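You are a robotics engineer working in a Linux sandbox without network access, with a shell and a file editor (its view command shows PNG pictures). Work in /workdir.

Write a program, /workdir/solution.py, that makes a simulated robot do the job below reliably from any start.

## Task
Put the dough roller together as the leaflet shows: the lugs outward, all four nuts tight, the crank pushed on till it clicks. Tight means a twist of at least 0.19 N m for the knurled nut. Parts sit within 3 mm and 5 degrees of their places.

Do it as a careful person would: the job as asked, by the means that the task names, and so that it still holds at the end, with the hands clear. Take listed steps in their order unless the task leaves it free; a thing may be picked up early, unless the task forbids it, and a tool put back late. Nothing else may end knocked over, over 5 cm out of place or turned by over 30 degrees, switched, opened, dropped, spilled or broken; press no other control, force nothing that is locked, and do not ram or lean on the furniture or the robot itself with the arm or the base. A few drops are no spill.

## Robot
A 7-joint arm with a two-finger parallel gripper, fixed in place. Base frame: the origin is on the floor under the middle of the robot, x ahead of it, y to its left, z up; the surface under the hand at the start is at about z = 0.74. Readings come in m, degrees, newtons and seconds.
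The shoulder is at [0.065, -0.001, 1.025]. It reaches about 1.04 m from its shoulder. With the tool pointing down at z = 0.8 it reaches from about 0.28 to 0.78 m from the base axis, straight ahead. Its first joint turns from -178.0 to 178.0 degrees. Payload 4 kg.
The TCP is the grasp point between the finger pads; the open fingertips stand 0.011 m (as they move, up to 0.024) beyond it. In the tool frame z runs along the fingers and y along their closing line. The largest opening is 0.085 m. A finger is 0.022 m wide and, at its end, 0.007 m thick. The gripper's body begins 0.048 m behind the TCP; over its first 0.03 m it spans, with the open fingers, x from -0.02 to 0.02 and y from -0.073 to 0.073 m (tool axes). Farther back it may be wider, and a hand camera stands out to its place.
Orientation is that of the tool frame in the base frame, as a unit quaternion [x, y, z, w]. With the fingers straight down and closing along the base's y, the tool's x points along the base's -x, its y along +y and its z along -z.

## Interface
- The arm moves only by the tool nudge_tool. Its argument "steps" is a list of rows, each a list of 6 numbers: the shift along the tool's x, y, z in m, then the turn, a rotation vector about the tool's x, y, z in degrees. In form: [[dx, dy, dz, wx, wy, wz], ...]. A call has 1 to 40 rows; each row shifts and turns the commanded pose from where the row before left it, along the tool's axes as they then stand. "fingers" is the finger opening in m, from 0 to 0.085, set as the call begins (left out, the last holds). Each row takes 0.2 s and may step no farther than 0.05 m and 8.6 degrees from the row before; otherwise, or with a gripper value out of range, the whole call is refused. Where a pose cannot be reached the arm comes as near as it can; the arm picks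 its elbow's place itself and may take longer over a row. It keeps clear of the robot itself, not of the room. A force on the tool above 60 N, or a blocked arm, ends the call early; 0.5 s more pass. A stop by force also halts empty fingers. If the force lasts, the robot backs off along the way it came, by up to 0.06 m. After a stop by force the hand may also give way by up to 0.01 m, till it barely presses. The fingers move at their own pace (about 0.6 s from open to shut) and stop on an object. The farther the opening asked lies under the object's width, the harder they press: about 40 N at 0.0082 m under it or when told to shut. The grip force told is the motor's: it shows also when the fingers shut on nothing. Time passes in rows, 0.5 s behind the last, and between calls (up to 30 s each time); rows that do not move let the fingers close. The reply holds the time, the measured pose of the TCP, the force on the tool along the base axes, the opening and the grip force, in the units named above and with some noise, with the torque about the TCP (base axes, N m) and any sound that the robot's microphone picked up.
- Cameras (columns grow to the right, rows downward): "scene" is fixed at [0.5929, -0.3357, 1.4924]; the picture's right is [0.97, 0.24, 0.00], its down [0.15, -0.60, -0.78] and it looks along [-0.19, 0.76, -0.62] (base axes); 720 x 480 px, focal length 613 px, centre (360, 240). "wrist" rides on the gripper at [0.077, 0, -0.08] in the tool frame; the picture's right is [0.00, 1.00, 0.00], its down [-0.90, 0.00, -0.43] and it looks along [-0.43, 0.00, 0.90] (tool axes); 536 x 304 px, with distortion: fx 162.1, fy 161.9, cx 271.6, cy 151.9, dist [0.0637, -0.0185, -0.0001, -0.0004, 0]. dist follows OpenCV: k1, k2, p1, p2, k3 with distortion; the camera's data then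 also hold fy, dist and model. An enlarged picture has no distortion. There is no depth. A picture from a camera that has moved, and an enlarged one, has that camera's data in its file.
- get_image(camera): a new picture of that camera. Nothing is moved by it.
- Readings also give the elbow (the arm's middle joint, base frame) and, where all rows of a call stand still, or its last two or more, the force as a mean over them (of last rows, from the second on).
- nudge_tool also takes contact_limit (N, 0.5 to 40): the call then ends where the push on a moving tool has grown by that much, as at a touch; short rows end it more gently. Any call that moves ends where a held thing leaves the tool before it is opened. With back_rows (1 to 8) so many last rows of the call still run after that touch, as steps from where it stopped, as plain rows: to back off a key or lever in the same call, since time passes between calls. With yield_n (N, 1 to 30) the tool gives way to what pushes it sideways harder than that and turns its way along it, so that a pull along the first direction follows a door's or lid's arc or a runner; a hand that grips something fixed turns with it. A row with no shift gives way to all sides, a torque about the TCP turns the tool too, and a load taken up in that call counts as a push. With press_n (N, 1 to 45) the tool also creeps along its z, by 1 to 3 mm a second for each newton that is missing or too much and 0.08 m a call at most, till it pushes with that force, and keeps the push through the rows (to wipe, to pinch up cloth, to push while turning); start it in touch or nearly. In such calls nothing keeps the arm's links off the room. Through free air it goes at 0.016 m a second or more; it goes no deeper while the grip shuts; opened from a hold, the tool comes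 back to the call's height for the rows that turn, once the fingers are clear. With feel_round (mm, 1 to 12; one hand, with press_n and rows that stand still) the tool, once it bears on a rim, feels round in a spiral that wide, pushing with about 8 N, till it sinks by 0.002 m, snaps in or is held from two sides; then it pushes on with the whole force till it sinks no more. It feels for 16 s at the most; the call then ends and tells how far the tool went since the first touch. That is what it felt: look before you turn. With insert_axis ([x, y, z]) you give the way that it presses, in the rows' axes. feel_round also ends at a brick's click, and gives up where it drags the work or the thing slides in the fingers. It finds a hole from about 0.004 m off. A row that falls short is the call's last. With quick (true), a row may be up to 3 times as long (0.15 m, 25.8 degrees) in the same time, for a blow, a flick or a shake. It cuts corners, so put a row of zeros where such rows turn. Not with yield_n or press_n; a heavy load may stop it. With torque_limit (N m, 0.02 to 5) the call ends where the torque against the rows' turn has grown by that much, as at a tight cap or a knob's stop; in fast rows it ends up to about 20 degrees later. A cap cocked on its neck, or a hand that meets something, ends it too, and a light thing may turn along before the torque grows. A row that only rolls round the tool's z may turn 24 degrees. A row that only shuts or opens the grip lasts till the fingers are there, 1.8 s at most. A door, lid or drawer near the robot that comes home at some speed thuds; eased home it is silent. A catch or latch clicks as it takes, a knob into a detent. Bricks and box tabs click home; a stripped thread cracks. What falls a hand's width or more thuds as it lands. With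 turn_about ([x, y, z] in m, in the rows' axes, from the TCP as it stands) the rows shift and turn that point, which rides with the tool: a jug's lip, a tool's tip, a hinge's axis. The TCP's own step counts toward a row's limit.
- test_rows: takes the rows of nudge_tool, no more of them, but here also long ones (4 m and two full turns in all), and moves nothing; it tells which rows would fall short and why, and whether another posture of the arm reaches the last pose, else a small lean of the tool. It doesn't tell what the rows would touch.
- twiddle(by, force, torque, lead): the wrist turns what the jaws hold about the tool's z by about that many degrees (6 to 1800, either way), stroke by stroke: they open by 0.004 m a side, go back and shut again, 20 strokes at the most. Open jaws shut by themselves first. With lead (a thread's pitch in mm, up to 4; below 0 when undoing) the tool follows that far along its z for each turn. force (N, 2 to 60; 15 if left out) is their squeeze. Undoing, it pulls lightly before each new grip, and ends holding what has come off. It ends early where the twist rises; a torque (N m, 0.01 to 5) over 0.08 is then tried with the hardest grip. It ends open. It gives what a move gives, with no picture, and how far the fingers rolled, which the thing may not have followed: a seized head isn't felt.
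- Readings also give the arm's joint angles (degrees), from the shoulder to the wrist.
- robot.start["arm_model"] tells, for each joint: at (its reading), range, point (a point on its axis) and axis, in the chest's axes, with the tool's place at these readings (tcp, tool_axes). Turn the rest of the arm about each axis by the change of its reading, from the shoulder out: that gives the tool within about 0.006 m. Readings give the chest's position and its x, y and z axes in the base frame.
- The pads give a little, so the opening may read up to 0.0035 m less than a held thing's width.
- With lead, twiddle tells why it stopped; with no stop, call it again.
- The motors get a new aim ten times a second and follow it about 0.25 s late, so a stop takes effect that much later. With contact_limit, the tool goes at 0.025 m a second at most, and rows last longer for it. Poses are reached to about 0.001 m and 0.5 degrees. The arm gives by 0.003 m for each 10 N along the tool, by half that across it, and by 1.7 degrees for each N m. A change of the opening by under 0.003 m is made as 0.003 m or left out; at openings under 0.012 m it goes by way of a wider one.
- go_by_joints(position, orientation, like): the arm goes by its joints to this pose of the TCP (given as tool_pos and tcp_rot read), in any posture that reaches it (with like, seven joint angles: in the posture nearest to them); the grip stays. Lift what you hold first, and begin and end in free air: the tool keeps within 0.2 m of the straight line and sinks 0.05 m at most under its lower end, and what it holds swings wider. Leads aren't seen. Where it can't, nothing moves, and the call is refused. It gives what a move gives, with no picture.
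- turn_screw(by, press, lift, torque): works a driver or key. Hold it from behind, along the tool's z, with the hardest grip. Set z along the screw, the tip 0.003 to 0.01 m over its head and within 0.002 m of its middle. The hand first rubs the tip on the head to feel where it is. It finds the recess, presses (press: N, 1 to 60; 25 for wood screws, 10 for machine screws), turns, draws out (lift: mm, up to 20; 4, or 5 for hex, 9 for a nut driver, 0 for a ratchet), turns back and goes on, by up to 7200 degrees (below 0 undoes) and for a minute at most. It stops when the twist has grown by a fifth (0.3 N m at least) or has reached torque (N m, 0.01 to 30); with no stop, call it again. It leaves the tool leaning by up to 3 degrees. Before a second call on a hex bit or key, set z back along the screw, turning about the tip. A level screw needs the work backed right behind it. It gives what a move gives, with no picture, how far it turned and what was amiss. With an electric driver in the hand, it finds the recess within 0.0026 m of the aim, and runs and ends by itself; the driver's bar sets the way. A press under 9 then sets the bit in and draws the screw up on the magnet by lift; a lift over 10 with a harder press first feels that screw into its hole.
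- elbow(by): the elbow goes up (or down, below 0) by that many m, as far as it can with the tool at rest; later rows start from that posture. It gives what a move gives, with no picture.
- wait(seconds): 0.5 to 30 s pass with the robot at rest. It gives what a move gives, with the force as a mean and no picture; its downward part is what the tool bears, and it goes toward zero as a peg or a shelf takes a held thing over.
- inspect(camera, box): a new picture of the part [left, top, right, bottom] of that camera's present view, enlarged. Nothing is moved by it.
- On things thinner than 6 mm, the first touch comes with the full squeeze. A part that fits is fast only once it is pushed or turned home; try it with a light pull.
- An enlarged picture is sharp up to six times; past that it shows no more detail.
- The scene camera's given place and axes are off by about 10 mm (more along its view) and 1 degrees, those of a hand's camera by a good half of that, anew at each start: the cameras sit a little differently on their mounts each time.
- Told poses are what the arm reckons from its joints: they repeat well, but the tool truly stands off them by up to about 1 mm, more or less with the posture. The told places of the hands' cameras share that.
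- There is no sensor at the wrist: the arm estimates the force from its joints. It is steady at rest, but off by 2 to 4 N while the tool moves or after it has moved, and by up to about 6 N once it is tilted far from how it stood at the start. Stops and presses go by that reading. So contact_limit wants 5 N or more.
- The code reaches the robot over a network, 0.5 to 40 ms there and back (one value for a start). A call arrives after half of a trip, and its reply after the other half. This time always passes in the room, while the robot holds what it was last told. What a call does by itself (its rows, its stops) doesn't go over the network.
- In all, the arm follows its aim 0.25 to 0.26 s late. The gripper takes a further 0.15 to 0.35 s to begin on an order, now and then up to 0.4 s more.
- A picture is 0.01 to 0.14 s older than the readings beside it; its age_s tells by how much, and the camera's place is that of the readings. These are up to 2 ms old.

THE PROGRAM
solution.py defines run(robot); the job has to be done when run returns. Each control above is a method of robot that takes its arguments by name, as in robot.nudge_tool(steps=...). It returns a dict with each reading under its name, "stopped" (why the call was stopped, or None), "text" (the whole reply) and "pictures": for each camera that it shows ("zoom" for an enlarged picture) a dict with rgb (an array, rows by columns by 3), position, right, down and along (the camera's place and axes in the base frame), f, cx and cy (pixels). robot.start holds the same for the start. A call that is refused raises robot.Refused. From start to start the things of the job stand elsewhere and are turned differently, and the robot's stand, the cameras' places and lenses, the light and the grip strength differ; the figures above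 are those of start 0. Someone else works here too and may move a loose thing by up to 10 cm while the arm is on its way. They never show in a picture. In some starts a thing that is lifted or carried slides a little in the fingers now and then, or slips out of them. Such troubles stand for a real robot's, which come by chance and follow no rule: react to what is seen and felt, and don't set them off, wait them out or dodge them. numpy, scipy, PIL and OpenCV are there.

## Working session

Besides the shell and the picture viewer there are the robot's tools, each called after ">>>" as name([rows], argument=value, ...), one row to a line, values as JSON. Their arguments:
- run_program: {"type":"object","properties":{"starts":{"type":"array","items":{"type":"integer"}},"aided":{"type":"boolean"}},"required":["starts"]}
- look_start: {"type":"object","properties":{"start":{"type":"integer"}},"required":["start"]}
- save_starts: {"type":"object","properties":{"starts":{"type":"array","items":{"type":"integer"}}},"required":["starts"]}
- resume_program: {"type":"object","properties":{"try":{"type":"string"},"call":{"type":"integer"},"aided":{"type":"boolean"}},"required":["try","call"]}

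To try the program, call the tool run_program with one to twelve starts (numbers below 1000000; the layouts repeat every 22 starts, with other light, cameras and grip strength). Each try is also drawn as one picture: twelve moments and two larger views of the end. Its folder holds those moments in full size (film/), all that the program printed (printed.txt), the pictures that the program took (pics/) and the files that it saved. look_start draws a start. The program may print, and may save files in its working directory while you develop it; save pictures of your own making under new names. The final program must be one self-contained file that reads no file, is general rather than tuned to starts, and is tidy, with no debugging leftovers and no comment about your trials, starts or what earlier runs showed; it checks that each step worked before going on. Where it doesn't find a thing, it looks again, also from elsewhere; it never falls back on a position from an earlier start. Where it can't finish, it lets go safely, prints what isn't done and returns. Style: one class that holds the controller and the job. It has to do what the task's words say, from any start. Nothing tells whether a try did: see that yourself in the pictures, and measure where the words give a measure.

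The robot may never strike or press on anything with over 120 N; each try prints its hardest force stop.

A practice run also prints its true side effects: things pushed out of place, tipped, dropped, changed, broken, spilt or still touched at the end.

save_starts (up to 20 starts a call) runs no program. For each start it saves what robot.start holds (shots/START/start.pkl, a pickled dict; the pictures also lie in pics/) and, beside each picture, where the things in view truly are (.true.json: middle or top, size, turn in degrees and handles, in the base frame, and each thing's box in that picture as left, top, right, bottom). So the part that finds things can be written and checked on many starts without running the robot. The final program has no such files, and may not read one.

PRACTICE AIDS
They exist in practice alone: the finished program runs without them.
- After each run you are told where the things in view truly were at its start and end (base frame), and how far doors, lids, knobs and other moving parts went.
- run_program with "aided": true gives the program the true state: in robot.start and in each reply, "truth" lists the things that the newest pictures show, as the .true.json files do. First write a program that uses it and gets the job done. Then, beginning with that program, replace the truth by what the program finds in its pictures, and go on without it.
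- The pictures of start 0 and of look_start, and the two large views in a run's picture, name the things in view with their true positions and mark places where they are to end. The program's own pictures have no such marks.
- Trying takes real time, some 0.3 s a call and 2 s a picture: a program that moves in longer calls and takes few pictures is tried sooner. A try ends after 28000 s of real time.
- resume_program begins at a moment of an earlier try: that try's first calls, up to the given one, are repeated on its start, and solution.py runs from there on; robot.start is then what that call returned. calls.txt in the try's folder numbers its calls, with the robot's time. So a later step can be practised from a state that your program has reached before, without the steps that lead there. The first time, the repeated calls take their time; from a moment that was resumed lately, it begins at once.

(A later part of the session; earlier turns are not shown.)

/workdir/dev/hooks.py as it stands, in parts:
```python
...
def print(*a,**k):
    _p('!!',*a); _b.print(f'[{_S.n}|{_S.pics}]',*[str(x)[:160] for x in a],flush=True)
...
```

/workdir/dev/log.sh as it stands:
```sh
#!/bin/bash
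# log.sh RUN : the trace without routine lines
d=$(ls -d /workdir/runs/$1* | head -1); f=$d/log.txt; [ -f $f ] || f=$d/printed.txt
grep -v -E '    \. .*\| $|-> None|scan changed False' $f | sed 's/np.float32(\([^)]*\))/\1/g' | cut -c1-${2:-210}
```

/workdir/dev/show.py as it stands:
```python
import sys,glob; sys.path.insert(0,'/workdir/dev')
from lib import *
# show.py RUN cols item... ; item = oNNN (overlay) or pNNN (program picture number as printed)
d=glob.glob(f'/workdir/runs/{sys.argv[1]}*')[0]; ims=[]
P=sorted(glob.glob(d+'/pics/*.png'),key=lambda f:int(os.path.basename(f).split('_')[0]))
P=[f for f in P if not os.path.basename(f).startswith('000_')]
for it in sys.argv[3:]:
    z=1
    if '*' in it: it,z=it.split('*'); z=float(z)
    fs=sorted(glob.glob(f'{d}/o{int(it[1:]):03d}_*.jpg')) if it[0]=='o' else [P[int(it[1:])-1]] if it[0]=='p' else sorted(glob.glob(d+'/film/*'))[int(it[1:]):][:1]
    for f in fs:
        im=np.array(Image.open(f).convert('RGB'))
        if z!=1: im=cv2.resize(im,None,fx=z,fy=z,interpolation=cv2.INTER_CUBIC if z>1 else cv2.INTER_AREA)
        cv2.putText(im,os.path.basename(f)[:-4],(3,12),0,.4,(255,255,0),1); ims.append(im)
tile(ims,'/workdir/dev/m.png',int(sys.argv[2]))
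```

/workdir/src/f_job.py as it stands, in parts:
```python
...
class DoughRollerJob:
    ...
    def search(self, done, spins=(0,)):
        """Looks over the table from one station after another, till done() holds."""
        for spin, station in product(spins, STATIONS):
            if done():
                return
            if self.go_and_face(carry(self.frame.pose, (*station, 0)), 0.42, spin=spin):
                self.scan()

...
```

```bash
cd /workdir && dev/log.sh 013_start3 260 | awk '/choose bush/{p=1} /== fitted driving/{p=0} p' | head -60
```

```text
[ 94| 49] choose bush seat w15 cost 30 at [294.1, -135.8, -0.1] yaw -89.9 tilt 0.1 lean 10>-90 j4 131 j7 64 3.3s
[ 98| 51] identify ('spacer',) [87.0, -123.0, 15.0] [0.71] -> ('spacer', '[96.8, -123.7, 0.5] yaw 145.1 tilt 0.1', 'err [-2.1, 1.3, -0.1] yaw 100.2 vs 100.0 tilt 0') 0.2s
[ 98| 51] scan changed True missing [] 15
[ 98| 51] choose bush seat w15 cost 30 at [294.1, -135.8, -0.1] yaw -89.9 tilt 0.1 lean 10>-90 j4 131 j7 64 3.0s
[102| 53] sight_lying True [0.88, 0.88] [294.9, -136.0, 0.5] yaw -89.9 tilt 0.1 err [-1.1, 0.9, -0.2] yaw -134.8 vs -135.0 tilt 0
[108| 54] sight_held share 0.8 0.8 294 moved [0.4, 0.5, 0.4] -0.0 0.4s [294.4, -135.2, 304.0] yaw -89.9 tilt 0.4 err [-0.5, 0.7, -0.8] yaw -134.8 vs -135.0 tilt 0
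[111| 55] sight_held share 0.8 0.8 293 moved [0.1, 0.1, -0.2] -0.2 0.4s [-97.3, 0.8, 160.4] yaw -179.9 tilt 0.4 err [-0.4, 0.1, -0.0] yaw 135.2 vs 135.0 tilt 0
[111| 55] sight_frame share 0.75 238 x [0.33, 0.53, 0.08, -0.09, 1.33, -0.12]
[113| 55] settled [-0.26, -0.11, -0.21] 0.15 lean 10>-180 j4 63 j7 -125
[113| 55] short 89.79 off [-0.26, -0.11, 89.79] F [-1.1, 0.5, 1.2]
[114| 55]    . nudge_tool 24 {'contact_limit': 6.0} t 147.3 F [-0.8, 1.5, 0.6] T [-0.19, 0.0, -0.4] op 0.0149 36.1 j [79.0, 45.0, 1.0, 64.0, 8.0, 77.0, -125.0] | stopped in row 4: touch
[114| 55] short 83.79 off [-0.11, -0.39, 83.79] F [-1.6, 0.5, 0.6]
[115| 55] short 85.79 off [-1.24, 0.32, 85.79] F [0.4, -0.1, 0.3]
[116| 55]    . nudge_tool 23 {'contact_limit': 6.0} t 149.4 F [-0.2, 1.3, -0.9] T [0.09, -0.1, -0.17] op 0.0149 35.8 j [79.0, 45.0, 1.0, 63.0, 8.0, 78.0, -125.0] | stopped in row 3: touch
[116| 55] short 84.49 off [-1.45, 0.53, 84.49] F [-1.1, 0.8, -0.9]
[117| 55]    . nudge_tool 3 {'press_n': 8.0, 'feel_round': 3.0, 'insert_axis': [-0.177, -0.002, 0.984]} t 154.7 F [-1.2, -1.2, 3.4] T [0.52, 0.05, 0.21] op 0.0149 35.9 j [83.0, 50.0, 4.0, 58.0, 12.0, 83.0, -128.0] | the tool went since the first touch: [-0.001
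[117| 55] short 67.79 off [-2.64, -0.79, 67.79] F [-0.0, -1.7, 3.4]
[118| 55]    . nudge_tool 18 {'contact_limit': 6.0} t 155.9 F [-2.0, -0.8, 1.5] T [0.42, -0.12, 0.15] op 0.0149 35.7 j [83.0, 50.0, 4.0, 58.0, 12.0, 83.0, -128.0] | stopped in row 3: touch
[118| 55] short 67.39 off [-2.64, -0.79, 67.39] F [-0.9, -2.0, 1.5]
[119| 55]    . nudge_tool 18 {'contact_limit': 6.0} t 156.9 F [-2.8, -0.9, 2.5] T [0.27, -0.36, 0.12] op 0.0149 35.9 j [83.0, 50.0, 4.0, 58.0, 12.0, 83.0, -128.0] | stopped in row 3: touch
[119| 55] short 67.19 off [-2.71, -0.58, 67.19] F [-1.4, -2.6, 2.5]
bush: the bush did not go in
[122| 56] sight_held share 0.34 0.81 290 moved [-0.4, -0.2, -5.5] 17.4 0.4s [-96.5, 0.5, 310.0] yaw -179.7 tilt 17.2 err [-0.6, 0.1, -0.5] yaw 135.4 vs 136.0 tilt 17
[125| 56]    . nudge_tool 10 {'contact_limit': 6.0} t 176.0 F [-0.6, -1.1, 2.4] T [0.12, -0.12, -0.23] op 0.0149 35.1 j [90.0, 48.0, -2.0, 89.0, 3.0, 50.0, 6.0] | stopped in row 10: touch
[132| 57] sight_frame share 0.68 184 x [0.48, 0.67, -0.31, 0.32, 1.18, -0.5]
[132| 57] sight_seated bush [0.2, 0.21, 0.21, 0.22, 0.22, 0.19, 0.18, 0.18] None
[132| 57] choose bush seat w15 cost 23 at [-232.3, -144.9, -0.0] yaw -35.1 tilt 0.1 lean 10>-35 j4 109 j7 14 3.4s
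[134| 57] REFUSED go_by_joints it found no way there; nothing moved
[140| 59] sight_lying True [0.85, 0.85] [-232.7, -146.6, -0.1] yaw -34.9 tilt 0.1 err [-0.6, -0.8, -0.4] yaw -79.8 vs -80.0 tilt 0
[146| 60] sight_held share 0.84 0.84 291 moved [0.3, 0.5, 0.1] -0.3 0.4s [-232.5, -145.0, 302.1] yaw -34.7 tilt 0.2 err [-0.9, 0.2, -0.1] yaw -79.6 vs -80.0 tilt 0
[149| 61] sight_held share 0.8 0.8 290 moved [0.0, 0.1, -0.2] -0.1 0.4s [-97.8, 0.6, 159.0] yaw 180.0 tilt 0.3 err [-0.8, -0.7, -0.4] yaw 135.1 vs 135.0 tilt 0
[149| 61] sight_frame share 0.73 236 x [0.27, 0.32, 0.09, -0.02, 1.24, -0.07]
[151| 61] settled [-0.13, -0.16, -0.46] 0.06 lean 10>-180 j4 63 j7 -125
[151| 61] short 89.54 off [-0.13, -0.16, 89.54] F [-1.4, 0.3, 0.3]
[152| 61]    . nudge_tool 24 {'contact_limit': 6.0} t 241.6 F [-1.5, -1.2, 0.4] T [0.18, -0.06, -0.15] op 0.0149 35.7 j [79.0, 47.0, 2.0, 67.0, 8.0, 72.0, -125.0] | stopped in row 14: touch
[152| 61] short 43.14 off [0.27, -0.2, 43.14] F [-0.2, -1.9, 0.4]
[153| 61] short 44.24 off [0.27, -0.48, 44.24] F [1.5, -2.5, -0.9]
[154| 61]    . nudge_tool 12 {'contact_limit': 6.0} t 243.8 F [-0.3, -3.3, 0.5] T [0.1, 0.12, -0.14] op 0.0149 35.5 j [79.0, 47.0, 2.0, 67.0, 8.0, 72.0, -125.0] | stopped in row 4: touch
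[154| 61] short 38.64 off [0.2, -0.26, 38.64] F [2.1, -2.6, 0.5]
[155| 61]    . nudge_tool 3 {'press_n': 8.0, 'feel_round': 3.0, 'insert_axis': [-0.181, -0.002, 0.983]} t 265.5 F [0.7, 3.0, 8.3] T [0.06, 0.02, 0.1] op 0.0152 35.6 j [80.0, 50.0, 4.0, 70.0, 7.0, 66.0, -127.0] | the tool went since the first touch: [-0.0001, -
[155| 61] short -0.86 off [0.8, -0.94, -0.86] F [-1.6, 2.6, 8.3]
[156| 61] short -1.16 off [0.59, -1.15, -1.16] F [-1.0, 1.7, 12.0]
[160| 62] sight_frame share 0.49 190 x [0.61, 0.39, -0.23, -0.1, 0.22, 0.38]
[160| 62] sight_seated bush [0.76, 0.76, 0.77, 0.77, 0.75, 0.77, 0.35, 0.35] ([-0.44, -0.23, -1.7], 0.88, 'err [-1.2, 0.4, -2.1] yaw 135.5 vs 136.0 tilt 0')
[160| 62] == fitted bush clock 270.3
[160| 62] choose bush seat w15 cost 41 at [171.3, -26.2, 0.1] yaw 83.3 tilt 0.1 lean 10>84 j4 82 j7 -2 2.2s
[168| 64] sight_lying True [0.82, 0.82] [172.4, -25.7, 0.6] yaw 83.4 tilt 0.1 err [-0.9, 0.3, -0.1] yaw 38.5 vs 38.0 tilt 0
[174| 65] sight_held share 0.83 0.84 138 moved [-0.2, 0.5, 0.4] -0.7 0.2s [171.4, -24.7, 302.3] yaw 83.4 tilt 0.7 err [-0.5, 0.7, -0.5] yaw 38.5 vs 39.0 tilt 0
[177| 66] sight_held share 0.88 0.88 136 moved [-0.1, 0.1, 0.0] 0.0 0.2s [96.5, 0.6, 160.1] yaw -0.3 tilt 0.5 err [-0.6, 0.5, 0.4] yaw -45.1 vs -45.0 tilt 1
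[177| 66] sight_frame share 0.67 78 x [0.35, 0.17, 0.85, 0.16, 0.12, 0.16]
[178| 66] settled [-0.23, 0.23, -0.38] 0.33 lean 9>-0 j4 86 j7 -81
[178| 66] short 89.62 off [-0.23, 0.23, 89.62] F [-0.1, -1.8, 1.4]
[179| 66]    . nudge_tool 24 {'contact_limit': 6.0} t 315.1 F [2.5, -1.7, 0.2] T [0.14, 0.21, -0.27] op 0.0149 36.3 j [40.0, 38.0, -1.0, 92.0, -12.0, 51.0, -78.0] | stopped in row 23: touch
[179| 66] short 10.02 off [-0.09, -0.77, 10.02] F [3.0, 0.6, 0.2]
[180| 66] short 11.32 off [0.05, -0.63, 11.32] F [1.4, -1.8, -0.6]
[181| 66]    . nudge_tool 4 {'contact_limit': 6.0} t 317.4 F [-0.9, -2.4, 0.2] T [0.11, 0.16, -0.39] op 0.0149 36.6 j [41.0, 39.0, -0.0, 92.0, -12.0, 50.0, -78.0] | stopped in row 4: touch
[181| 66] short 2.42 off [0.27, -0.55, 2.42] F [1.1, -2.3, 0.2]
[182| 66]    . nudge_tool 3 {'press_n': 8.0, 'feel_round': 3.0, 'insert_axis': [0.161, -0.004, 0.987]} t 334.8 F [-1.0, 1.6, 7.2] T [0.26, 0.05, -0.37] op 0.0152 36.0 j [40.0, 39.0, -1.0, 94.0, -12.0, 49.0, -76.0] | the tool went since the first touch: [-0.000
[182| 66] short -1.58 off [0.34, -1.05, -1.58] F [-1.8, 0.4, 7.2]
[186| 67] sight_frame share 0.51 219 x [0.52, -0.19, 0.81, -1.55, 0.04, 0.25]
```

```bash
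cd /workdir && ls runs/013_start4 | grep -v '^o' ; ls runs/013_start4/film; sed -n '525,550p' runs/013_start4/calls.txt | cut -c1-200; python3 dev/show.py 013_start4 3 o141 o142 o143 o144 o145 f10 
```

```text
calls.txt
film
film.png
pics
printed.txt
solution.py
states.pkl
00_0s.png
01_38s.png
02_90s.png
03_128s.png
04_195s.png
05_314s.png
06_465s.png
07_714s.png
08_925s.png
09_1135s.png
10_1550s.png
11_1880s.png
525 1496.1 s nudge_tool
526 1496.1 s inspect
527 1498.4 s go_by_joints
528 1500.3 s nudge_tool
529 1500.3 s inspect
530 1502.3 s nudge_tool
531 1503.6 s nudge_tool
532 1549.6 s twiddle
533 1551.8 s nudge_tool
534 1552.3 s nudge_tool
535 1553.8 s nudge_tool
536 1555.1 s nudge_tool
537 1559.2 s go_by_joints
538 1560.7 s nudge_tool
539 1560.7 s inspect
540 1561.6 s nudge_tool
541 1564.3 s nudge_tool
542 1565.4 s nudge_tool
543 1628.7 s twiddle
544 1701.0 s twiddle
545 1722.1 s twiddle
546 1745.1 s twiddle
547 1746.2 s nudge_tool
548 1747.9 s nudge_tool
549 1748.6 s nudge_tool
550 1748.6 s inspect
```

View /workdir/dev/m.png

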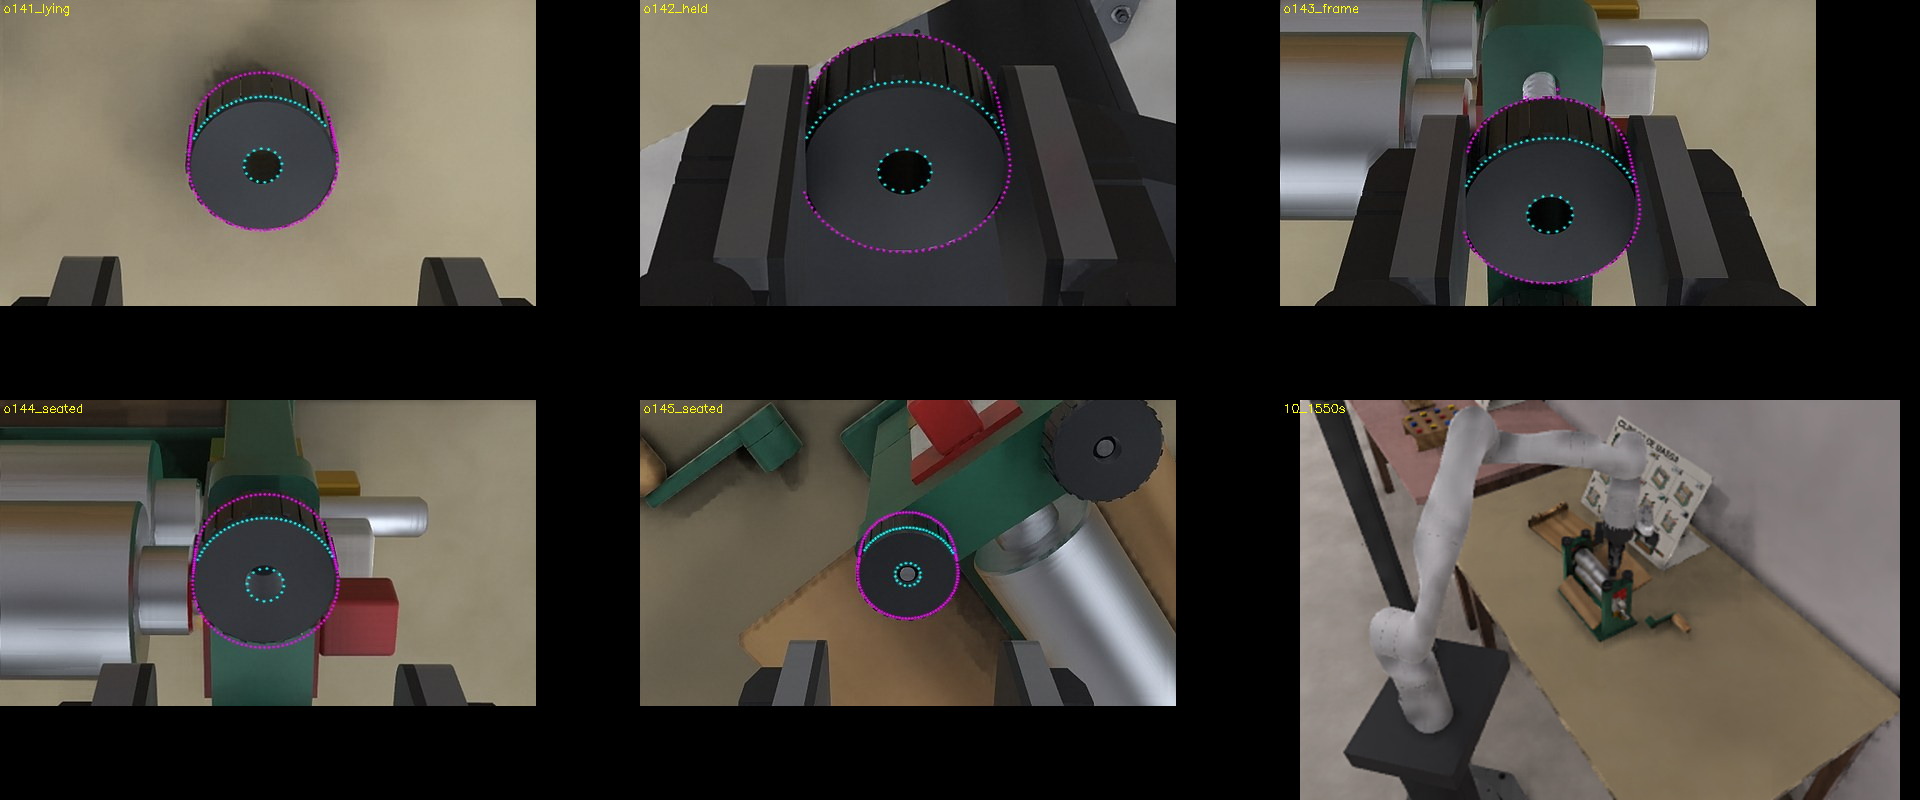

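```bash
cd /workdir && for s in 0 3 4 7; do echo == $s; dev/log.sh 013_start$s 400 | awk '/choose nut/{p=1} /choose crank/{p=0} p' | grep -E "settled|twiddle" | sed -E "s/.*settled .*\] [0-9.]+ (lean.*)/  \1/; s/.*'by': ([0-9]+).* t ([0-9.]+) F.* j (\[[^]]*\]) \|(.*)/\1 \2 \3 \4/; s/the twist at the wrist rose to the torque asked for/TQ/; s/\.0//g" | cut -c1-130; done
```

```text
== 0
  lean 0>95 j4 55 j7 -3
1080 718.8 [74, 47, 26, 57, -19, 80, -162]  fingers rolled: 890 / strokes: 6
1080 791.3 [74, 46, 25, 59, -18, 78, -163]  fingers rolled: 900 / strokes: 6
1080 841.3 [71, 45, 17, 59, -12, 76, -131]  fingers rolled: 321 / strokes: 5 / stopped: TQ
90 873.8 [75, 46, 26, 59, -19, 78, -168]  fingers rolled: 90 / strokes: 4
1080 894.5 [57, 46, -13, 58, 9, 76, -12]  fingers rolled: 2 / strokes: 2 / stopped: TQ
90 903.7 [67, 45, 8, 59, -5, 76, -94]  fingers rolled: 90 / strokes: 2
  lean 0>104 j4 70 j7 -5
1080 1052.2 [80, 39, 29, 73, -19, 72, -171]  fingers rolled: 900 / strokes: 6
1080 1111.5 [80, 39, 28, 74, -18, 71, -171]  fingers rolled: 720 / strokes: 5
1080 1174.7 [59, 38, -11, 73, 7, 69, -32]  fingers rolled: 553 / strokes: 6 / stopped: TQ
90 1186.4 [60, 38, -8, 73, 5, 69, -42]  fingers rolled: 1 / strokes: 2 / stopped: TQ
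  lean 0>87 j4 79 j7 1
1080 1284.7 [72, 39, 49, 82, -30, 72, -175]  fingers rolled: 920 / strokes: 6
1080 1344.1 [73, 40, 51, 82, -30, 72, -176]  fingers rolled: 720 / strokes: 5
1080 1397.6 [61, 34, 27, 82, -15, 67, -114]  fingers rolled: 502 / strokes: 5 / stopped: TQ
90 1421.2 [66, 36, 36, 82, -21, 68, -156]  fingers rolled: 90 / strokes: 3
1080 1433.2 [66, 36, 36, 82, -22, 68, -158]  fingers rolled: 1 / strokes: 2 / stopped: TQ
90 1464.1 [60, 35, 26, 81, -15, 68, -133]  fingers rolled: 90 / strokes: 3
  lean 0>-90 j4 64 j7 0
1080 1567.6 [62, 43, 34, 67, -22, 76, -164]  fingers rolled: 900 / strokes: 6
1080 1639.9 [60, 43, 32, 67, -22, 76, -165]  fingers rolled: 900 / strokes: 6
1080 1688.2 [41, 42, -8, 66, 6, 73, -17]  fingers rolled: 360 / strokes: 5 / stopped: TQ
90 1704.3 [52, 41, 15, 67, -10, 73, -102]  fingers rolled: 90 / strokes: 3
1080 1715.8 [52, 41, 16, 67, -11, 73, -107]  fingers rolled: 2 / strokes: 2 / stopped: TQ
90 1731.6 [56, 42, 23, 67, -16, 74, -133]  fingers rolled: 90 / strokes: 2
== 3
  lean 2>120 j4 60 j7 5
1080 806.5 [81, 44, 26, 63, -18, 79, -162]  fingers rolled: 900 / strokes: 6
1080 879.7 [80, 44, 24, 63, -17, 79, -163]  fingers rolled: 900 / strokes: 6
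1080 920.8 [77, 44, 17, 62, -12, 78, -136]  fingers rolled: 320 / strokes: 4 / stopped: TQ
90 933.4 [79, 44, 21, 63, -15, 78, -151]  fingers rolled: 2 / strokes: 2 / stopped: TQ
  lean 2>120 j4 74 j7 3
1080 1082 [94, 40, 42, 77, -27, 75, -175]  fingers rolled: 920 / strokes: 6
1080 1154.5 [93, 39, 40, 77, -27, 75, -175]  fingers rolled: 900 / strokes: 6
1080 1203.7 [69, 36, -4, 76, 1, 71, -36]  fingers rolled: 367 / strokes: 5 / stopped: TQ
90 1213 [78, 36, 13, 76, -10, 71, -118]  fingers rolled: 90 / strokes: 2
1080 1244.3 [62, 37, -16, 75, 9, 72, -16]  fingers rolled: 57 / strokes: 4 / stopped: TQ
90 1261.4 [74, 36, 6, 76, -5, 71, -95]  fingers rolled: 90 / strokes: 3
  lean 2>90 j4 87 j7 -5
1080 1367.8 [91, 46, 75, 90, -44, 81, -176]  fingers rolled: 930 / strokes: 6
1080 1428.3 [84, 37, 58, 90, -34, 73, -175]  fingers rolled: 710 / strokes: 5
1080 1491.5 [60, 29, 16, 90, -11, 65, -68]  fingers rolled: 508 / strokes: 6 / stopped: TQ
90 1509.4 [68, 30, 29, 90, -17, 66, -158]  fingers rolled: 90 / strokes: 3
1080 1521.4 [68, 30, 30, 90, -17, 67, -161]  fingers rolled: 2 / strokes: 2 / stopped: TQ
90 1545.2 [85, 38, 61, 90, -35, 74, -175]  fingers rolled: 90 / strokes: 3
  lean 2>90 j4 73 j7 -5
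1080 1650.8 [71, 39, 40, 77, -26, 75, -175]  fingers rolled: 910 / strokes: 6
1080 1710.1 [72, 40, 42, 76, -26, 75, -175]  fingers rolled: 720 / strokes: 5
1080 1763.7 [62, 37, 23, 76, -15, 72, -123]  fingers rolled: 502 / strokes: 5 / stopped: TQ
90 1795 [68, 39, 34, 76, -21, 74, -160]  fingers rolled: 90 / strokes: 4
1080 1833 [48, 36, -2, 75, 1, 71, -27]  fingers rolled: 201 / strokes: 4 / stopped: TQ
90 1848.9 [58, 36, 16, 76, -11, 71, -108]  fingers rolled: 90 / strokes: 3
== 4
  lean 0>110 j4 69 j7 -5
1080 791.8 [80, 40, 29, 72, -20, 73, -171]  fingers rolled: 900 / strokes: 6
1080 864.2 [80, 40, 28, 72, -18, 72, -173]  fingers rolled: 900 / strokes: 6
1080 905.7 [78, 40, 25, 71, -16, 73, -161]  fingers rolled: 340 / strokes: 4 / stopped: TQ
90 924.6 [72, 39, 14, 70, -9, 72, -121]  fingers rolled: 2 / strokes: 2 / stopped: TQ
  lean 0>105 j4 81 j7 -7
1080 1075.5 [93, 36, 44, 85, -26, 69, -175]  fingers rolled: 910 / strokes: 6
1080 1134.8 [94, 36, 45, 86, -26, 69, -175]  fingers rolled: 720 / strokes: 5
1080 1190.4 [92, 35, 43, 85, -25, 68, -125]  fingers rolled: 512 / strokes: 5 / stopped: TQ
90 1212.2 [94, 36, 45, 85, -26, 70, -140]  fingers rolled: 63 / strokes: 3 / stopped: TQ
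  lean 0>91 j4 89 j7 0
1080 1317.4 [84, 39, 67, 93, -37, 73, -176]  fingers rolled: 930 / strokes: 6
1080 1377.7 [84, 40, 68, 92, -38, 74, -175]  fingers rolled: 720 / strokes: 5
1080 1433.6 [72, 32, 43, 92, -22, 66, -130]  fingers rolled: 481 / strokes: 5 / stopped: TQ
90 1465.9 [86, 44, 75, 92, -43, 78, -140]  fingers rolled: 61 / strokes: 4 / stopped: TQ
  lean 0>-90 j4 78 j7 0
1080 1549.6 [83, 55, 77, 80, -54, 91, 3]  stops so far: 1, the hardest at 60 N / stopped: the force on the tool passed its limit a
1080 1628.7 [73, 41, 52, 81, -32, 72, -175]  stops so far: 1, the hardest at 60 N / fingers rolled: 920 / strokes: 6
1080 1701 [73, 42, 52, 80, -32, 74, -176]  stops so far: 1, the hardest at 60 N / fingers rolled: 900 / strokes: 6
1080 1722.1 [52, 34, 11, 79, -6, 67, -41]  stops so far: 1, the hardest at 60 N / fingers rolled: 21 / strokes: 2 / stopped: TQ
90 1745.1 [62, 36, 30, 80, -18, 68, -112]  stops so far: 1, the hardest at 60 N / fingers rolled: 61 / strokes: 4 / stopped: TQ
== 7
  lean 0>75 j4 86 j7 3
1080 740.7 [17, 39, 61, 89, -35, 73, -175]  fingers rolled: 930 / strokes: 6
1080 813.1 [16, 38, 60, 90, -35, 72, -175]  fingers rolled: 900 / strokes: 6
1080 853.8 [7, 32, 41, 91, -23, 65, -116]  fingers rolled: 321 / strokes: 4 / stopped: TQ
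90 883.1 [11, 33, 47, 91, -27, 66, -136]  fingers rolled: 61 / strokes: 4 / stopped: TQ
  lean 0>75 j4 97 j7 6
1080 1038.9 [25, 39, 75, 100, -39, 73, -175]  fingers rolled: 940 / strokes: 6
1080 1110.9 [24, 37, 73, 101, -39, 71, -175]  fingers rolled: 900 / strokes: 6
1080 1150.5 [19, 31, 60, 101, -30, 66, -109]  fingers rolled: 332 / strokes: 4 / stopped: TQ
90 1162.9 [20, 32, 63, 101, -32, 66, -118]  fingers rolled: 8 / strokes: 2 / stopped: TQ
  lean 1>45 j4 75 j7 -4
1080 1267.3 [-13, 42, 54, 79, -35, 76, -168]  fingers rolled: 910 / strokes: 6
1080 1339.3 [-11, 43, 56, 80, -36, 76, -167]  fingers rolled: 900 / strokes: 6
1080 1380.6 [-16, 39, 44, 80, -27, 70, -120]  fingers rolled: 322 / strokes: 4 / stopped: TQ
90 1392.2 [-15, 40, 47, 80, -29, 72, -129]  fingers rolled: 2 / strokes: 2 / stopped: TQ
  lean 0>60 j4 64 j7 7
1080 1540.5 [-16, 46, 48, 67, -34, 80, -161]  fingers rolled: 910 / strokes: 6
1080 1613 [-15, 46, 49, 68, -34, 79, -161]  fingers rolled: 900 / strokes: 6
1080 1653.6 [-20, 43, 36, 69, -25, 75, -107]  fingers rolled: 322 / strokes: 4 / stopped: TQ
90 1665.7 [-18, 44, 38, 69, -27, 76, -118]  fingers rolled: 2 / strokes: 2 / stopped: TQ
```

```bash
cd /workdir && dev/log.sh 013_start4 230 | sed -n '140,154p'; echo; dev/log.sh 013_start6 240 | awk '/choose bridge/{p=1} /choose nut/{p=0} p' | head -50;  dev/log.sh 013_start6 240 | awk '/choose crank/{p=1} p' | head -60
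```

```text
[314| 97] == fitted pressure block clock 561.5
[319|100] identify ('pressure block',) [-82.0, -178.0, 15.0] [0.64] -> ('pressure block', '[-88.9, -180.1, -0.0] yaw 14.7 tilt 0.0', 'err [-0.8, -0.8, 0.2] yaw -30.5 vs -30.0 tilt 0') 0.2s
[319|100] scan changed True missing [] 8
[319|100] choose pressure block seat w15 cost 20 at [-88.9, -180.1, -0.0] yaw 14.7 tilt 0.0 lean 0>-62 j4 123 j7 79 0.6s
[325|103] sight_lying True [0.78, 0.78] [-88.7, -178.3, 0.4] yaw 14.7 tilt 0.0 err [0.6, 0.3, 0.7] yaw -30.6 vs -30.0 tilt 0
[331|104] sight_held share 0.77 0.77 312 moved [0.7, -0.1, 0.4] 0.3 0.3s [-87.9, -180.1, 297.1] yaw 14.7 tilt 0.1 err [0.9, -0.4, 0.4] yaw -30.6 vs -31.0 tilt 0
[334|105] sight_held share 0.82 0.82 298 moved [0.0, -0.1, -0.0] 0.0 0.3s [97.0, -0.9, 159.5] yaw -0.4 tilt 0.3 err [-0.0, -0.6, 0.7] yaw -45.6 vs -46.0 tilt 0
[334|105] sight_frame share 0.83 151 x [-0.38, 0.56, 0.32, 0.55, -0.45, 0.24]
[338|105] settled [0.32, 0.06, 0.41] 0.22 lean 0>-174 j4 86 j7 93
[338|105] short 24.41 off [0.32, 0.06, 24.41] F [-0.3, -0.7, 0.8]
[339|105]    . nudge_tool 7 {'contact_limit': 6.0} t 607.3 F [-1.1, -0.4, 2.0] T [-0.01, -0.03, 0.01] op 0.0149 37.7 j [40.0, 33.0, -2.0, 88.0, 1.0, 59.0, 92.0] | stopped in row 7: touch
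[339|105] short -0.19 off [0.1, -0.28, -0.19] F [-0.5, -1.1, 2.0]
[343|106] sight_frame share 0.72 185 x [-0.15, 0.79, -0.01, 0.44, -0.2, 0.35]
[343|106] sight_seated pressure block [0.84, 0.84, 0.84, 0.22, 0.21, 0.24, 0.2] ([0.35, -0.22, 0.21], 0.74, 'err [-0.3, -1.4, 0.4] yaw -45.4 vs -45.0 tilt 0')
[343|106] == fitted pressure block clock 611.1

[348|113] choose bridge seat w22 cost 13 at [-446.9, -168.3, 0.3] yaw -106.7 tilt 0.0 lean 5>-17 j4 115 j7 41 3.2s
[358|118] sight_lying True [0.89, 0.89] [-447.3, -167.8, 1.5] yaw -106.7 tilt 0.0 err [-0.8, -0.7, 1.9] yaw 118.4 vs -62.0 tilt 0
[364|119] sight_held share 0.84 0.84 213 moved [-0.4, 0.3, 1.0] -0.4 0.3s [-447.2, -167.5, 299.2] yaw -106.7 tilt 0.5 err [-0.5, -0.9, 0.6] yaw 118.4 vs -62.0 tilt 0
[367|120] sight_held share 0.83 0.83 213 moved [-0.1, -0.0, 0.7] -1.2 0.3s [-97.2, -0.4, 184.6] yaw -180.0 tilt 1.2 err [-0.8, -0.0, 1.2] yaw 45.2 vs -135.0 tilt 2
[367|120] sight_frame share 0.74 111 x [-0.09, 0.54, 0.31, -0.46, -0.19, -0.17]
[372|120] settled [0.43, -0.08, -0.31] 0.2 lean 7>-90 j4 96 j7 6
[372|120] short 29.69 off [0.43, -0.08, 29.69] F [0.0, 0.8, 0.3]
[373|120]    . nudge_tool 9 {'contact_limit': 6.0} t 647.7 F [-0.2, 0.0, 1.0] T [-0.07, 0.1, 0.08] op 0.0221 35.6 j [-50.0, 24.0, 2.0, 100.0, -2.0, 49.0, 8.0] | stopped in row 9: touch
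[373|120] short 0.59 off [0.35, 0.13, 0.59] F [0.1, -0.1, 1.0]
[377|121] sight_frame share 0.5 189 x [0.23, 0.63, 1.18, -0.51, 0.14, -0.18]
[377|121] sight_seated bridge [0.91, 0.91, 0.91, 0.89, 0.89, 0.89, 0.9, 0.57] ([0.14, 0.47, -0.08], 0.97, 'err [-0.6, 0.2, 0.5] yaw 45.2 vs -135.0 tilt 0')
[377|121] == fitted bridge clock 651.0
[377|121] choose bridge seat w22 cost 14 at [-144.8, 126.3, 0.2] yaw -95.9 tilt 0.0 lean 5>174 j4 63 j7 78 0.8s
[387|126] sight_lying True [0.81, 0.81] [-145.5, 126.4, 1.5] yaw -96.0 tilt 0.0 err [-0.1, -0.1, 2.0] yaw 129.1 vs 129.0 tilt 0
[393|127] sight_held share 0.75 0.75 254 moved [0.3, 0.2, 0.9] 0.0 0.3s [-143.7, 126.8, 297.7] yaw -95.5 tilt 0.5 err [-0.0, 0.3, 1.2] yaw 129.7 vs 130.0 tilt 1
[396|128] sight_held share 0.78 0.78 255 moved [-0.2, 0.0, 0.3] -0.1 0.3s [96.3, -0.3, 186.1] yaw 179.7 tilt 0.1 err [-0.4, -0.1, 0.7] yaw 44.9 vs 45.0 tilt 0
[396|128] sight_frame share 0.73 19 x [0.2, -0.06, 0.08, 0.02, 0.05, -0.03]
[398|128] settled [0.02, -0.22, -0.09] 0.29 lean 5>90 j4 64 j7 24
[398|128] short 29.91 off [0.02, -0.22, 29.91] F [-0.1, 2.3, 0.2]
[399|128]    . nudge_tool 9 {'contact_limit': 6.0} t 688.0 F [-1.0, -0.3, 1.7] T [-0.01, -0.09, -0.02] op 0.0221 36.1 j [-69.0, 42.0, 2.0, 67.0, 1.0, 76.0, 25.0] | stopped in row 9: touch
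[399|128] short 2.01 off [0.3, 0.06, 2.01] F [0.9, -0.5, 1.7]
[400|128] short 4.01 off [0.09, 0.13, 4.01] F [0.4, -0.0, -0.5]
[401|128]    . nudge_tool 2 {'contact_limit': 6.0} t 690.1 F [-0.5, -0.1, 1.8] T [0.09, -0.15, -0.14] op 0.0221 35.8 j [-69.0, 42.0, 2.0, 67.0, 1.0, 76.0, 25.0] | stopped in row 2: touch
[401|128] short 2.61 off [-0.13, 0.49, 2.61] F [0.4, -0.3, 1.8]
[402|128]    . nudge_tool 3 {'press_n': 8.0, 'feel_round': 3.0, 'insert_axis': [0.084, 0.0, 0.996]} t 694.2 F [0.2, 1.0, 2.1] T [-0.23, 0.11, -0.02] op 0.0 29.0 j [-68.0, 41.0, 2.0, 67.0, 1.0, 75.0, 24.0] | the tool went since the first tou
bridge: the bridge has left the fingers
[407|129] sight_frame share 0.38 118 x [-0.08, 0.32, 0.13, -0.14, -0.05, 0.05]
[407|129] sight_seated bridge [0.88, 0.88, 0.66, 0.65, 0.52, 0.42, 0.4, 0.4] ([-0.6, 0.8, 0.98], 0.95, 'err [-0.7, -0.0, 1.6] yaw 45.1 vs 45.0 tilt 0')
[407|129] == fitted bridge clock 699.6
[560|160] choose crank STAGE w24 cost 21 at [129.0, 182.3, 11.9] yaw 7.5 tilt 0.0 lean 10>-172 j4 32 j7 -67 4.3s
[570|165] sight_lying True [0.75, 0.75] [129.4, 181.9, 12.2] yaw 7.5 tilt 0.0 err [-0.8, 1.3, 0.9] yaw -127.4 vs -38.0 tilt 90
[575|165]    . nudge_tool 16 {} t 1690.9 F [0.2, -1.9, -0.1] T [0.2, 0.16, -0.02] op 0.0 29.4 j [-62.0, 67.0, 3.0, 24.0, 6.0, 84.0, -64.0] | stopped in row 4: the held thing left the tool
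crank: the crank has left the fingers
[580|168] identify ('bridge', 'crank') [106.0, 174.0, 15.0] [0.33, 0.42, 0.3, 0.74] -> ('crank', '[94.3, 152.7, 12.2] yaw 106.7 tilt 180.0', 'err [-0.8, -0.2, 0.8] yaw -28.1 vs -118.0 tilt 90') 1.4s
[582|170] scan changed True missing [] 3
[582|170] choose crank seat w24 cost 66 at [94.3, 152.7, 12.2] yaw 106.7 tilt 180.0 lean 5>106 j4 25 j7 -145 3.4s
[590|175] sight_lying True [0.71, 0.71] [92.9, 151.3, 11.6] yaw 107.0 tilt 180.0 err [-0.5, 1.8, 0.2] yaw -27.9 vs -118.0 tilt 90
[595|175]    . nudge_tool 17 {} t 1721.8 F [-0.3, -0.3, 1.2] T [0.12, -0.1, -0.17] op 0.0 28.8 j [-64.0, 50.0, 1.0, 25.0, 3.0, 109.0, -143.0] | heard: thud / stopped in row 17: the held thing left the tool
crank: the crank has left the fingers
[607|183] identify ('bridge', 'crank') [141.0, 66.0, 15.0] [0.0, 0.7, 0.0, 0.0] -> ('bridge', '[127.3, 44.2, 42.0] yaw 173.7 tilt 90.0', 'err [13.0, -57.3, -119.4] yaw 38.9 vs 45.0 tilt 0') 0.6s
[607|183] scan changed True missing ['crank'] 3
[612|185] scan changed True missing ['crank'] 2
[669|214] scan changed True missing ['crank'] 1
[692|224] choose crank None 0.0s
[692|224] END wall 1628 cpu 97
Traceback (most recent call last):
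  File "solution.py", line 1668, in run
    try: _run(_Spy(robot))
         ~~~~^^^^^^^^^^^^^
  File "solution.py", line 1556, in run
    DoughRollerJob(robot).run()
    ~~~~~~~~~~~~~~~~~~~~~~~~~^^
  File "solution.py", line 1551, in run
    self.fit(kind, pose, entry)
    ~~~~~~~~^^^^^^^^^^^^^^^^^^^
  File "solution.py", line 1603, in g
    r=f(self,*a,**k)
  File "solution.py", line 1534, in fit
    self.take(kind, seat)
    ~~~~~~~~~^^^^^^^^^^^^
  File "solution.py", line 1415, in take
    raise LookupError(f"no {kind} was found that can be taken")
LookupError: no crank was found that can be taken
```

```bash
cd /workdir && ls runs/013_start6/film; python3 dev/show.py 013_start6 3 o165 o175 p182 p183 p184 p190 p196 f11 f10
```

```text
00_0s.png
01_55s.png
02_88s.png
03_149s.png
04_208s.png
05_344s.png
06_484s.png
07_705s.png
08_912s.png
09_1200s.png
10_1445s.png
11_1830s.png
```

View /workdir/dev/m.png

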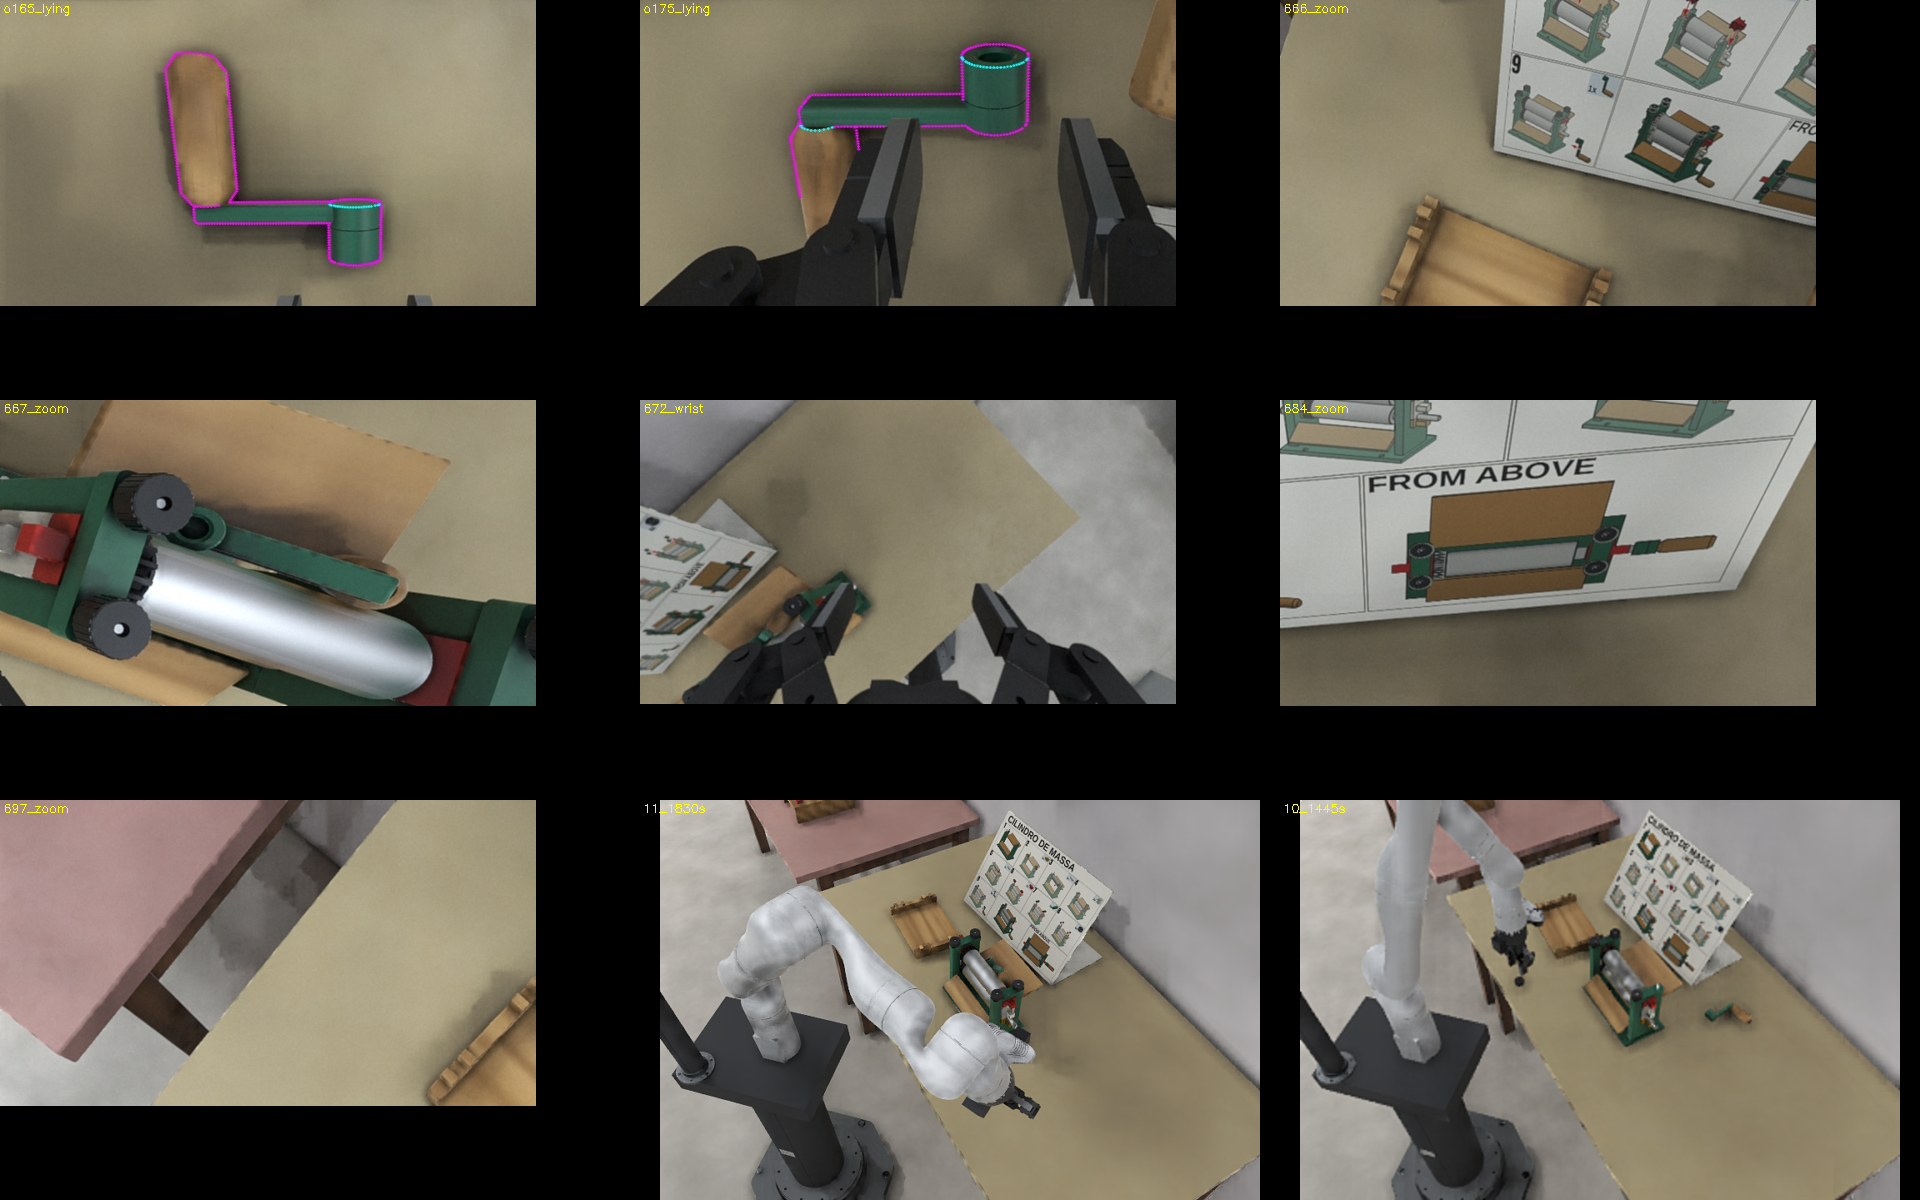

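```bash
cd /workdir && python3 - <<'E'
import re,glob
for f in sorted(glob.glob('runs/01[23]_*/printed.txt')):
    kind='';n=0
    for l in open(f):
        m=re.search(r'choose (.*?) (seat|STAGE) w(\d+)',l)
        if m: kind=m.group(1)+' w'+m.group(3)
        m=re.search(r'sight_held.*moved \[(.*?)\] (\S+)',l)
        if m:
            n+=1
            v=[float(x) for x in m.group(1).split(',')]
            if max(map(abs,v))>1.6 or abs(float(m.group(2)))>1.6: print(f[5:15],l[:9],kind,v,m.group(2))
    print(f,n)
E
for s in 0 3 4 7; do echo == $s;  dev/log.sh 013_start$s 200 | awk '/choose crank/{p=1} p' | grep -E "choose|sight_held|settled"; done
```

```text
runs/012_start0/printed.txt 0
runs/012_start1/printed.txt 0
013_start0 [423|112] nut w26 [-0.7, 0.2, 1.8] -0.0
runs/013_start0/printed.txt 33
013_start3 [122| 56] bush w15 [-0.4, -0.2, -5.5] 17.4
013_start3 [511|133] nut w26 [-1.1, 0.3, 0.7] 2.3
runs/013_start3/printed.txt 35
013_start4 [207| 71] spacer w15 [-0.2, 0.1, 1.7] -4.6
013_start4 [531|143] nut w26 [-0.4, -0.0, -1.9] -0.4
runs/013_start4/printed.txt 35
runs/013_start5/printed.txt 14
013_start6 [112| 57] bush w15 [-0.1, 0.0, 0.9] -2.9
013_start6 [308|101] pressure block w15 [-0.2, -0.0, 1.3] -3.9
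013_start6 [425|135] nut w26 [0.2, 0.0, -0.1] 2.1
013_start6 [546|158] nut w26 [-0.2, 0.2, 0.1] 2.3
runs/013_start6/printed.txt 35
013_start7 [483|125] nut w26 [0.3, 0.1, -0.0] 2.8
runs/013_start7/printed.txt 34
== 0
[499|124] choose crank seat w24 cost 21 at [219.3, 145.3, 12.3] yaw -0.3 tilt 0.0 lean 5>-1 j4 29 j7 -77 1.3s
[513|128] sight_held share 0.81 0.82 345 moved [0.3, -0.0, -0.4] -0.4 0.4s [199.8, 66.5, 313.6] yaw -0.1 tilt 0.2 err [0.2, -0.2, 0.3] yaw -45.1 vs 44.0 tilt 90
[516|129] sight_held share 0.73 0.74 333 moved [-0.1, -0.0, 0.1] -0.3 0.4s [152.6, -0.2, 90.5] yaw -0.2 tilt 0.4 err [0.4, -0.1, 0.2] yaw -45.2 vs 44.0 tilt 90
[517|129] settled [-0.25, 0.12, 0.07] 0.31 lean 4>-0 j4 79 j7 -78
== 3
[527|135] choose crank seat w24 cost 14 at [227.7, 57.5, 12.3] yaw -12.3 tilt 0.1 lean 15>-12 j4 81 j7 -72 1.5s
[542|140] sight_held share 0.74 0.74 348 moved [0.5, 0.0, 1.0] -0.5 0.5s [228.1, 57.8, 312.8] yaw -12.7 tilt 0.1 err [0.0, 0.6, -0.1] yaw -57.5 vs 32.0 tilt 90
[545|141] sight_held share 0.59 0.59 352 moved [-0.1, 0.0, -0.1] 0.2 0.5s [152.3, 0.6, 89.3] yaw 0.0 tilt 0.3 err [-0.5, 0.3, -0.1] yaw -44.9 vs 45.0 tilt 89
[548|141] settled [-0.12, -0.08, -0.09] 0.27 lean 15>-0 j4 91 j7 -68
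== 4
[552|145] choose crank seat w24 cost 19 at [120.0, 89.0, 11.8] yaw -1.3 tilt 0.0 lean 15>-1 j4 73 j7 -70 1.1s
[568|151] sight_held share 0.78 0.78 347 moved [0.7, -0.2, -0.3] 0.2 0.4s [120.1, 87.8, 312.5] yaw -1.3 tilt 0.5 err [0.7, -1.1, -0.0] yaw -46.6 vs 44.0 tilt 90
[571|152] sight_held share 0.62 0.63 345 moved [0.0, -0.1, -0.1] 0.0 0.4s [151.3, 0.2, 89.4] yaw -0.2 tilt 0.2 err [0.6, -1.0, 0.7] yaw -45.5 vs 45.0 tilt 90
[576|152] settled [0.77, 0.57, -0.75] 0.12 lean 15>-0 j4 88 j7 -63
== 7
[517|130] choose crank seat w24 cost 17 at [300.4, -36.2, 12.0] yaw 36.9 tilt 0.0 lean 5>37 j4 31 j7 1 0.9s
[531|134] sight_held share 0.72 0.72 348 moved [-0.2, -0.0, -0.3] 0.3 0.4s [234.3, -84.0, 312.1] yaw 36.9 tilt 0.3 err [-0.4, -0.2, 0.3] yaw -53.1 vs 37.0 tilt 90
[534|135] sight_held share 0.63 0.63 350 moved [-0.0, -0.0, -0.1] 0.2 0.4s [154.5, 0.3, 90.3] yaw 0.1 tilt 0.5 err [0.3, -0.7, 0.5] yaw -89.9 vs 0.0 tilt 90
[539|135] settled [0.2, -0.02, -0.2] 0.21 lean 5>0 j4 64 j7 -43
```

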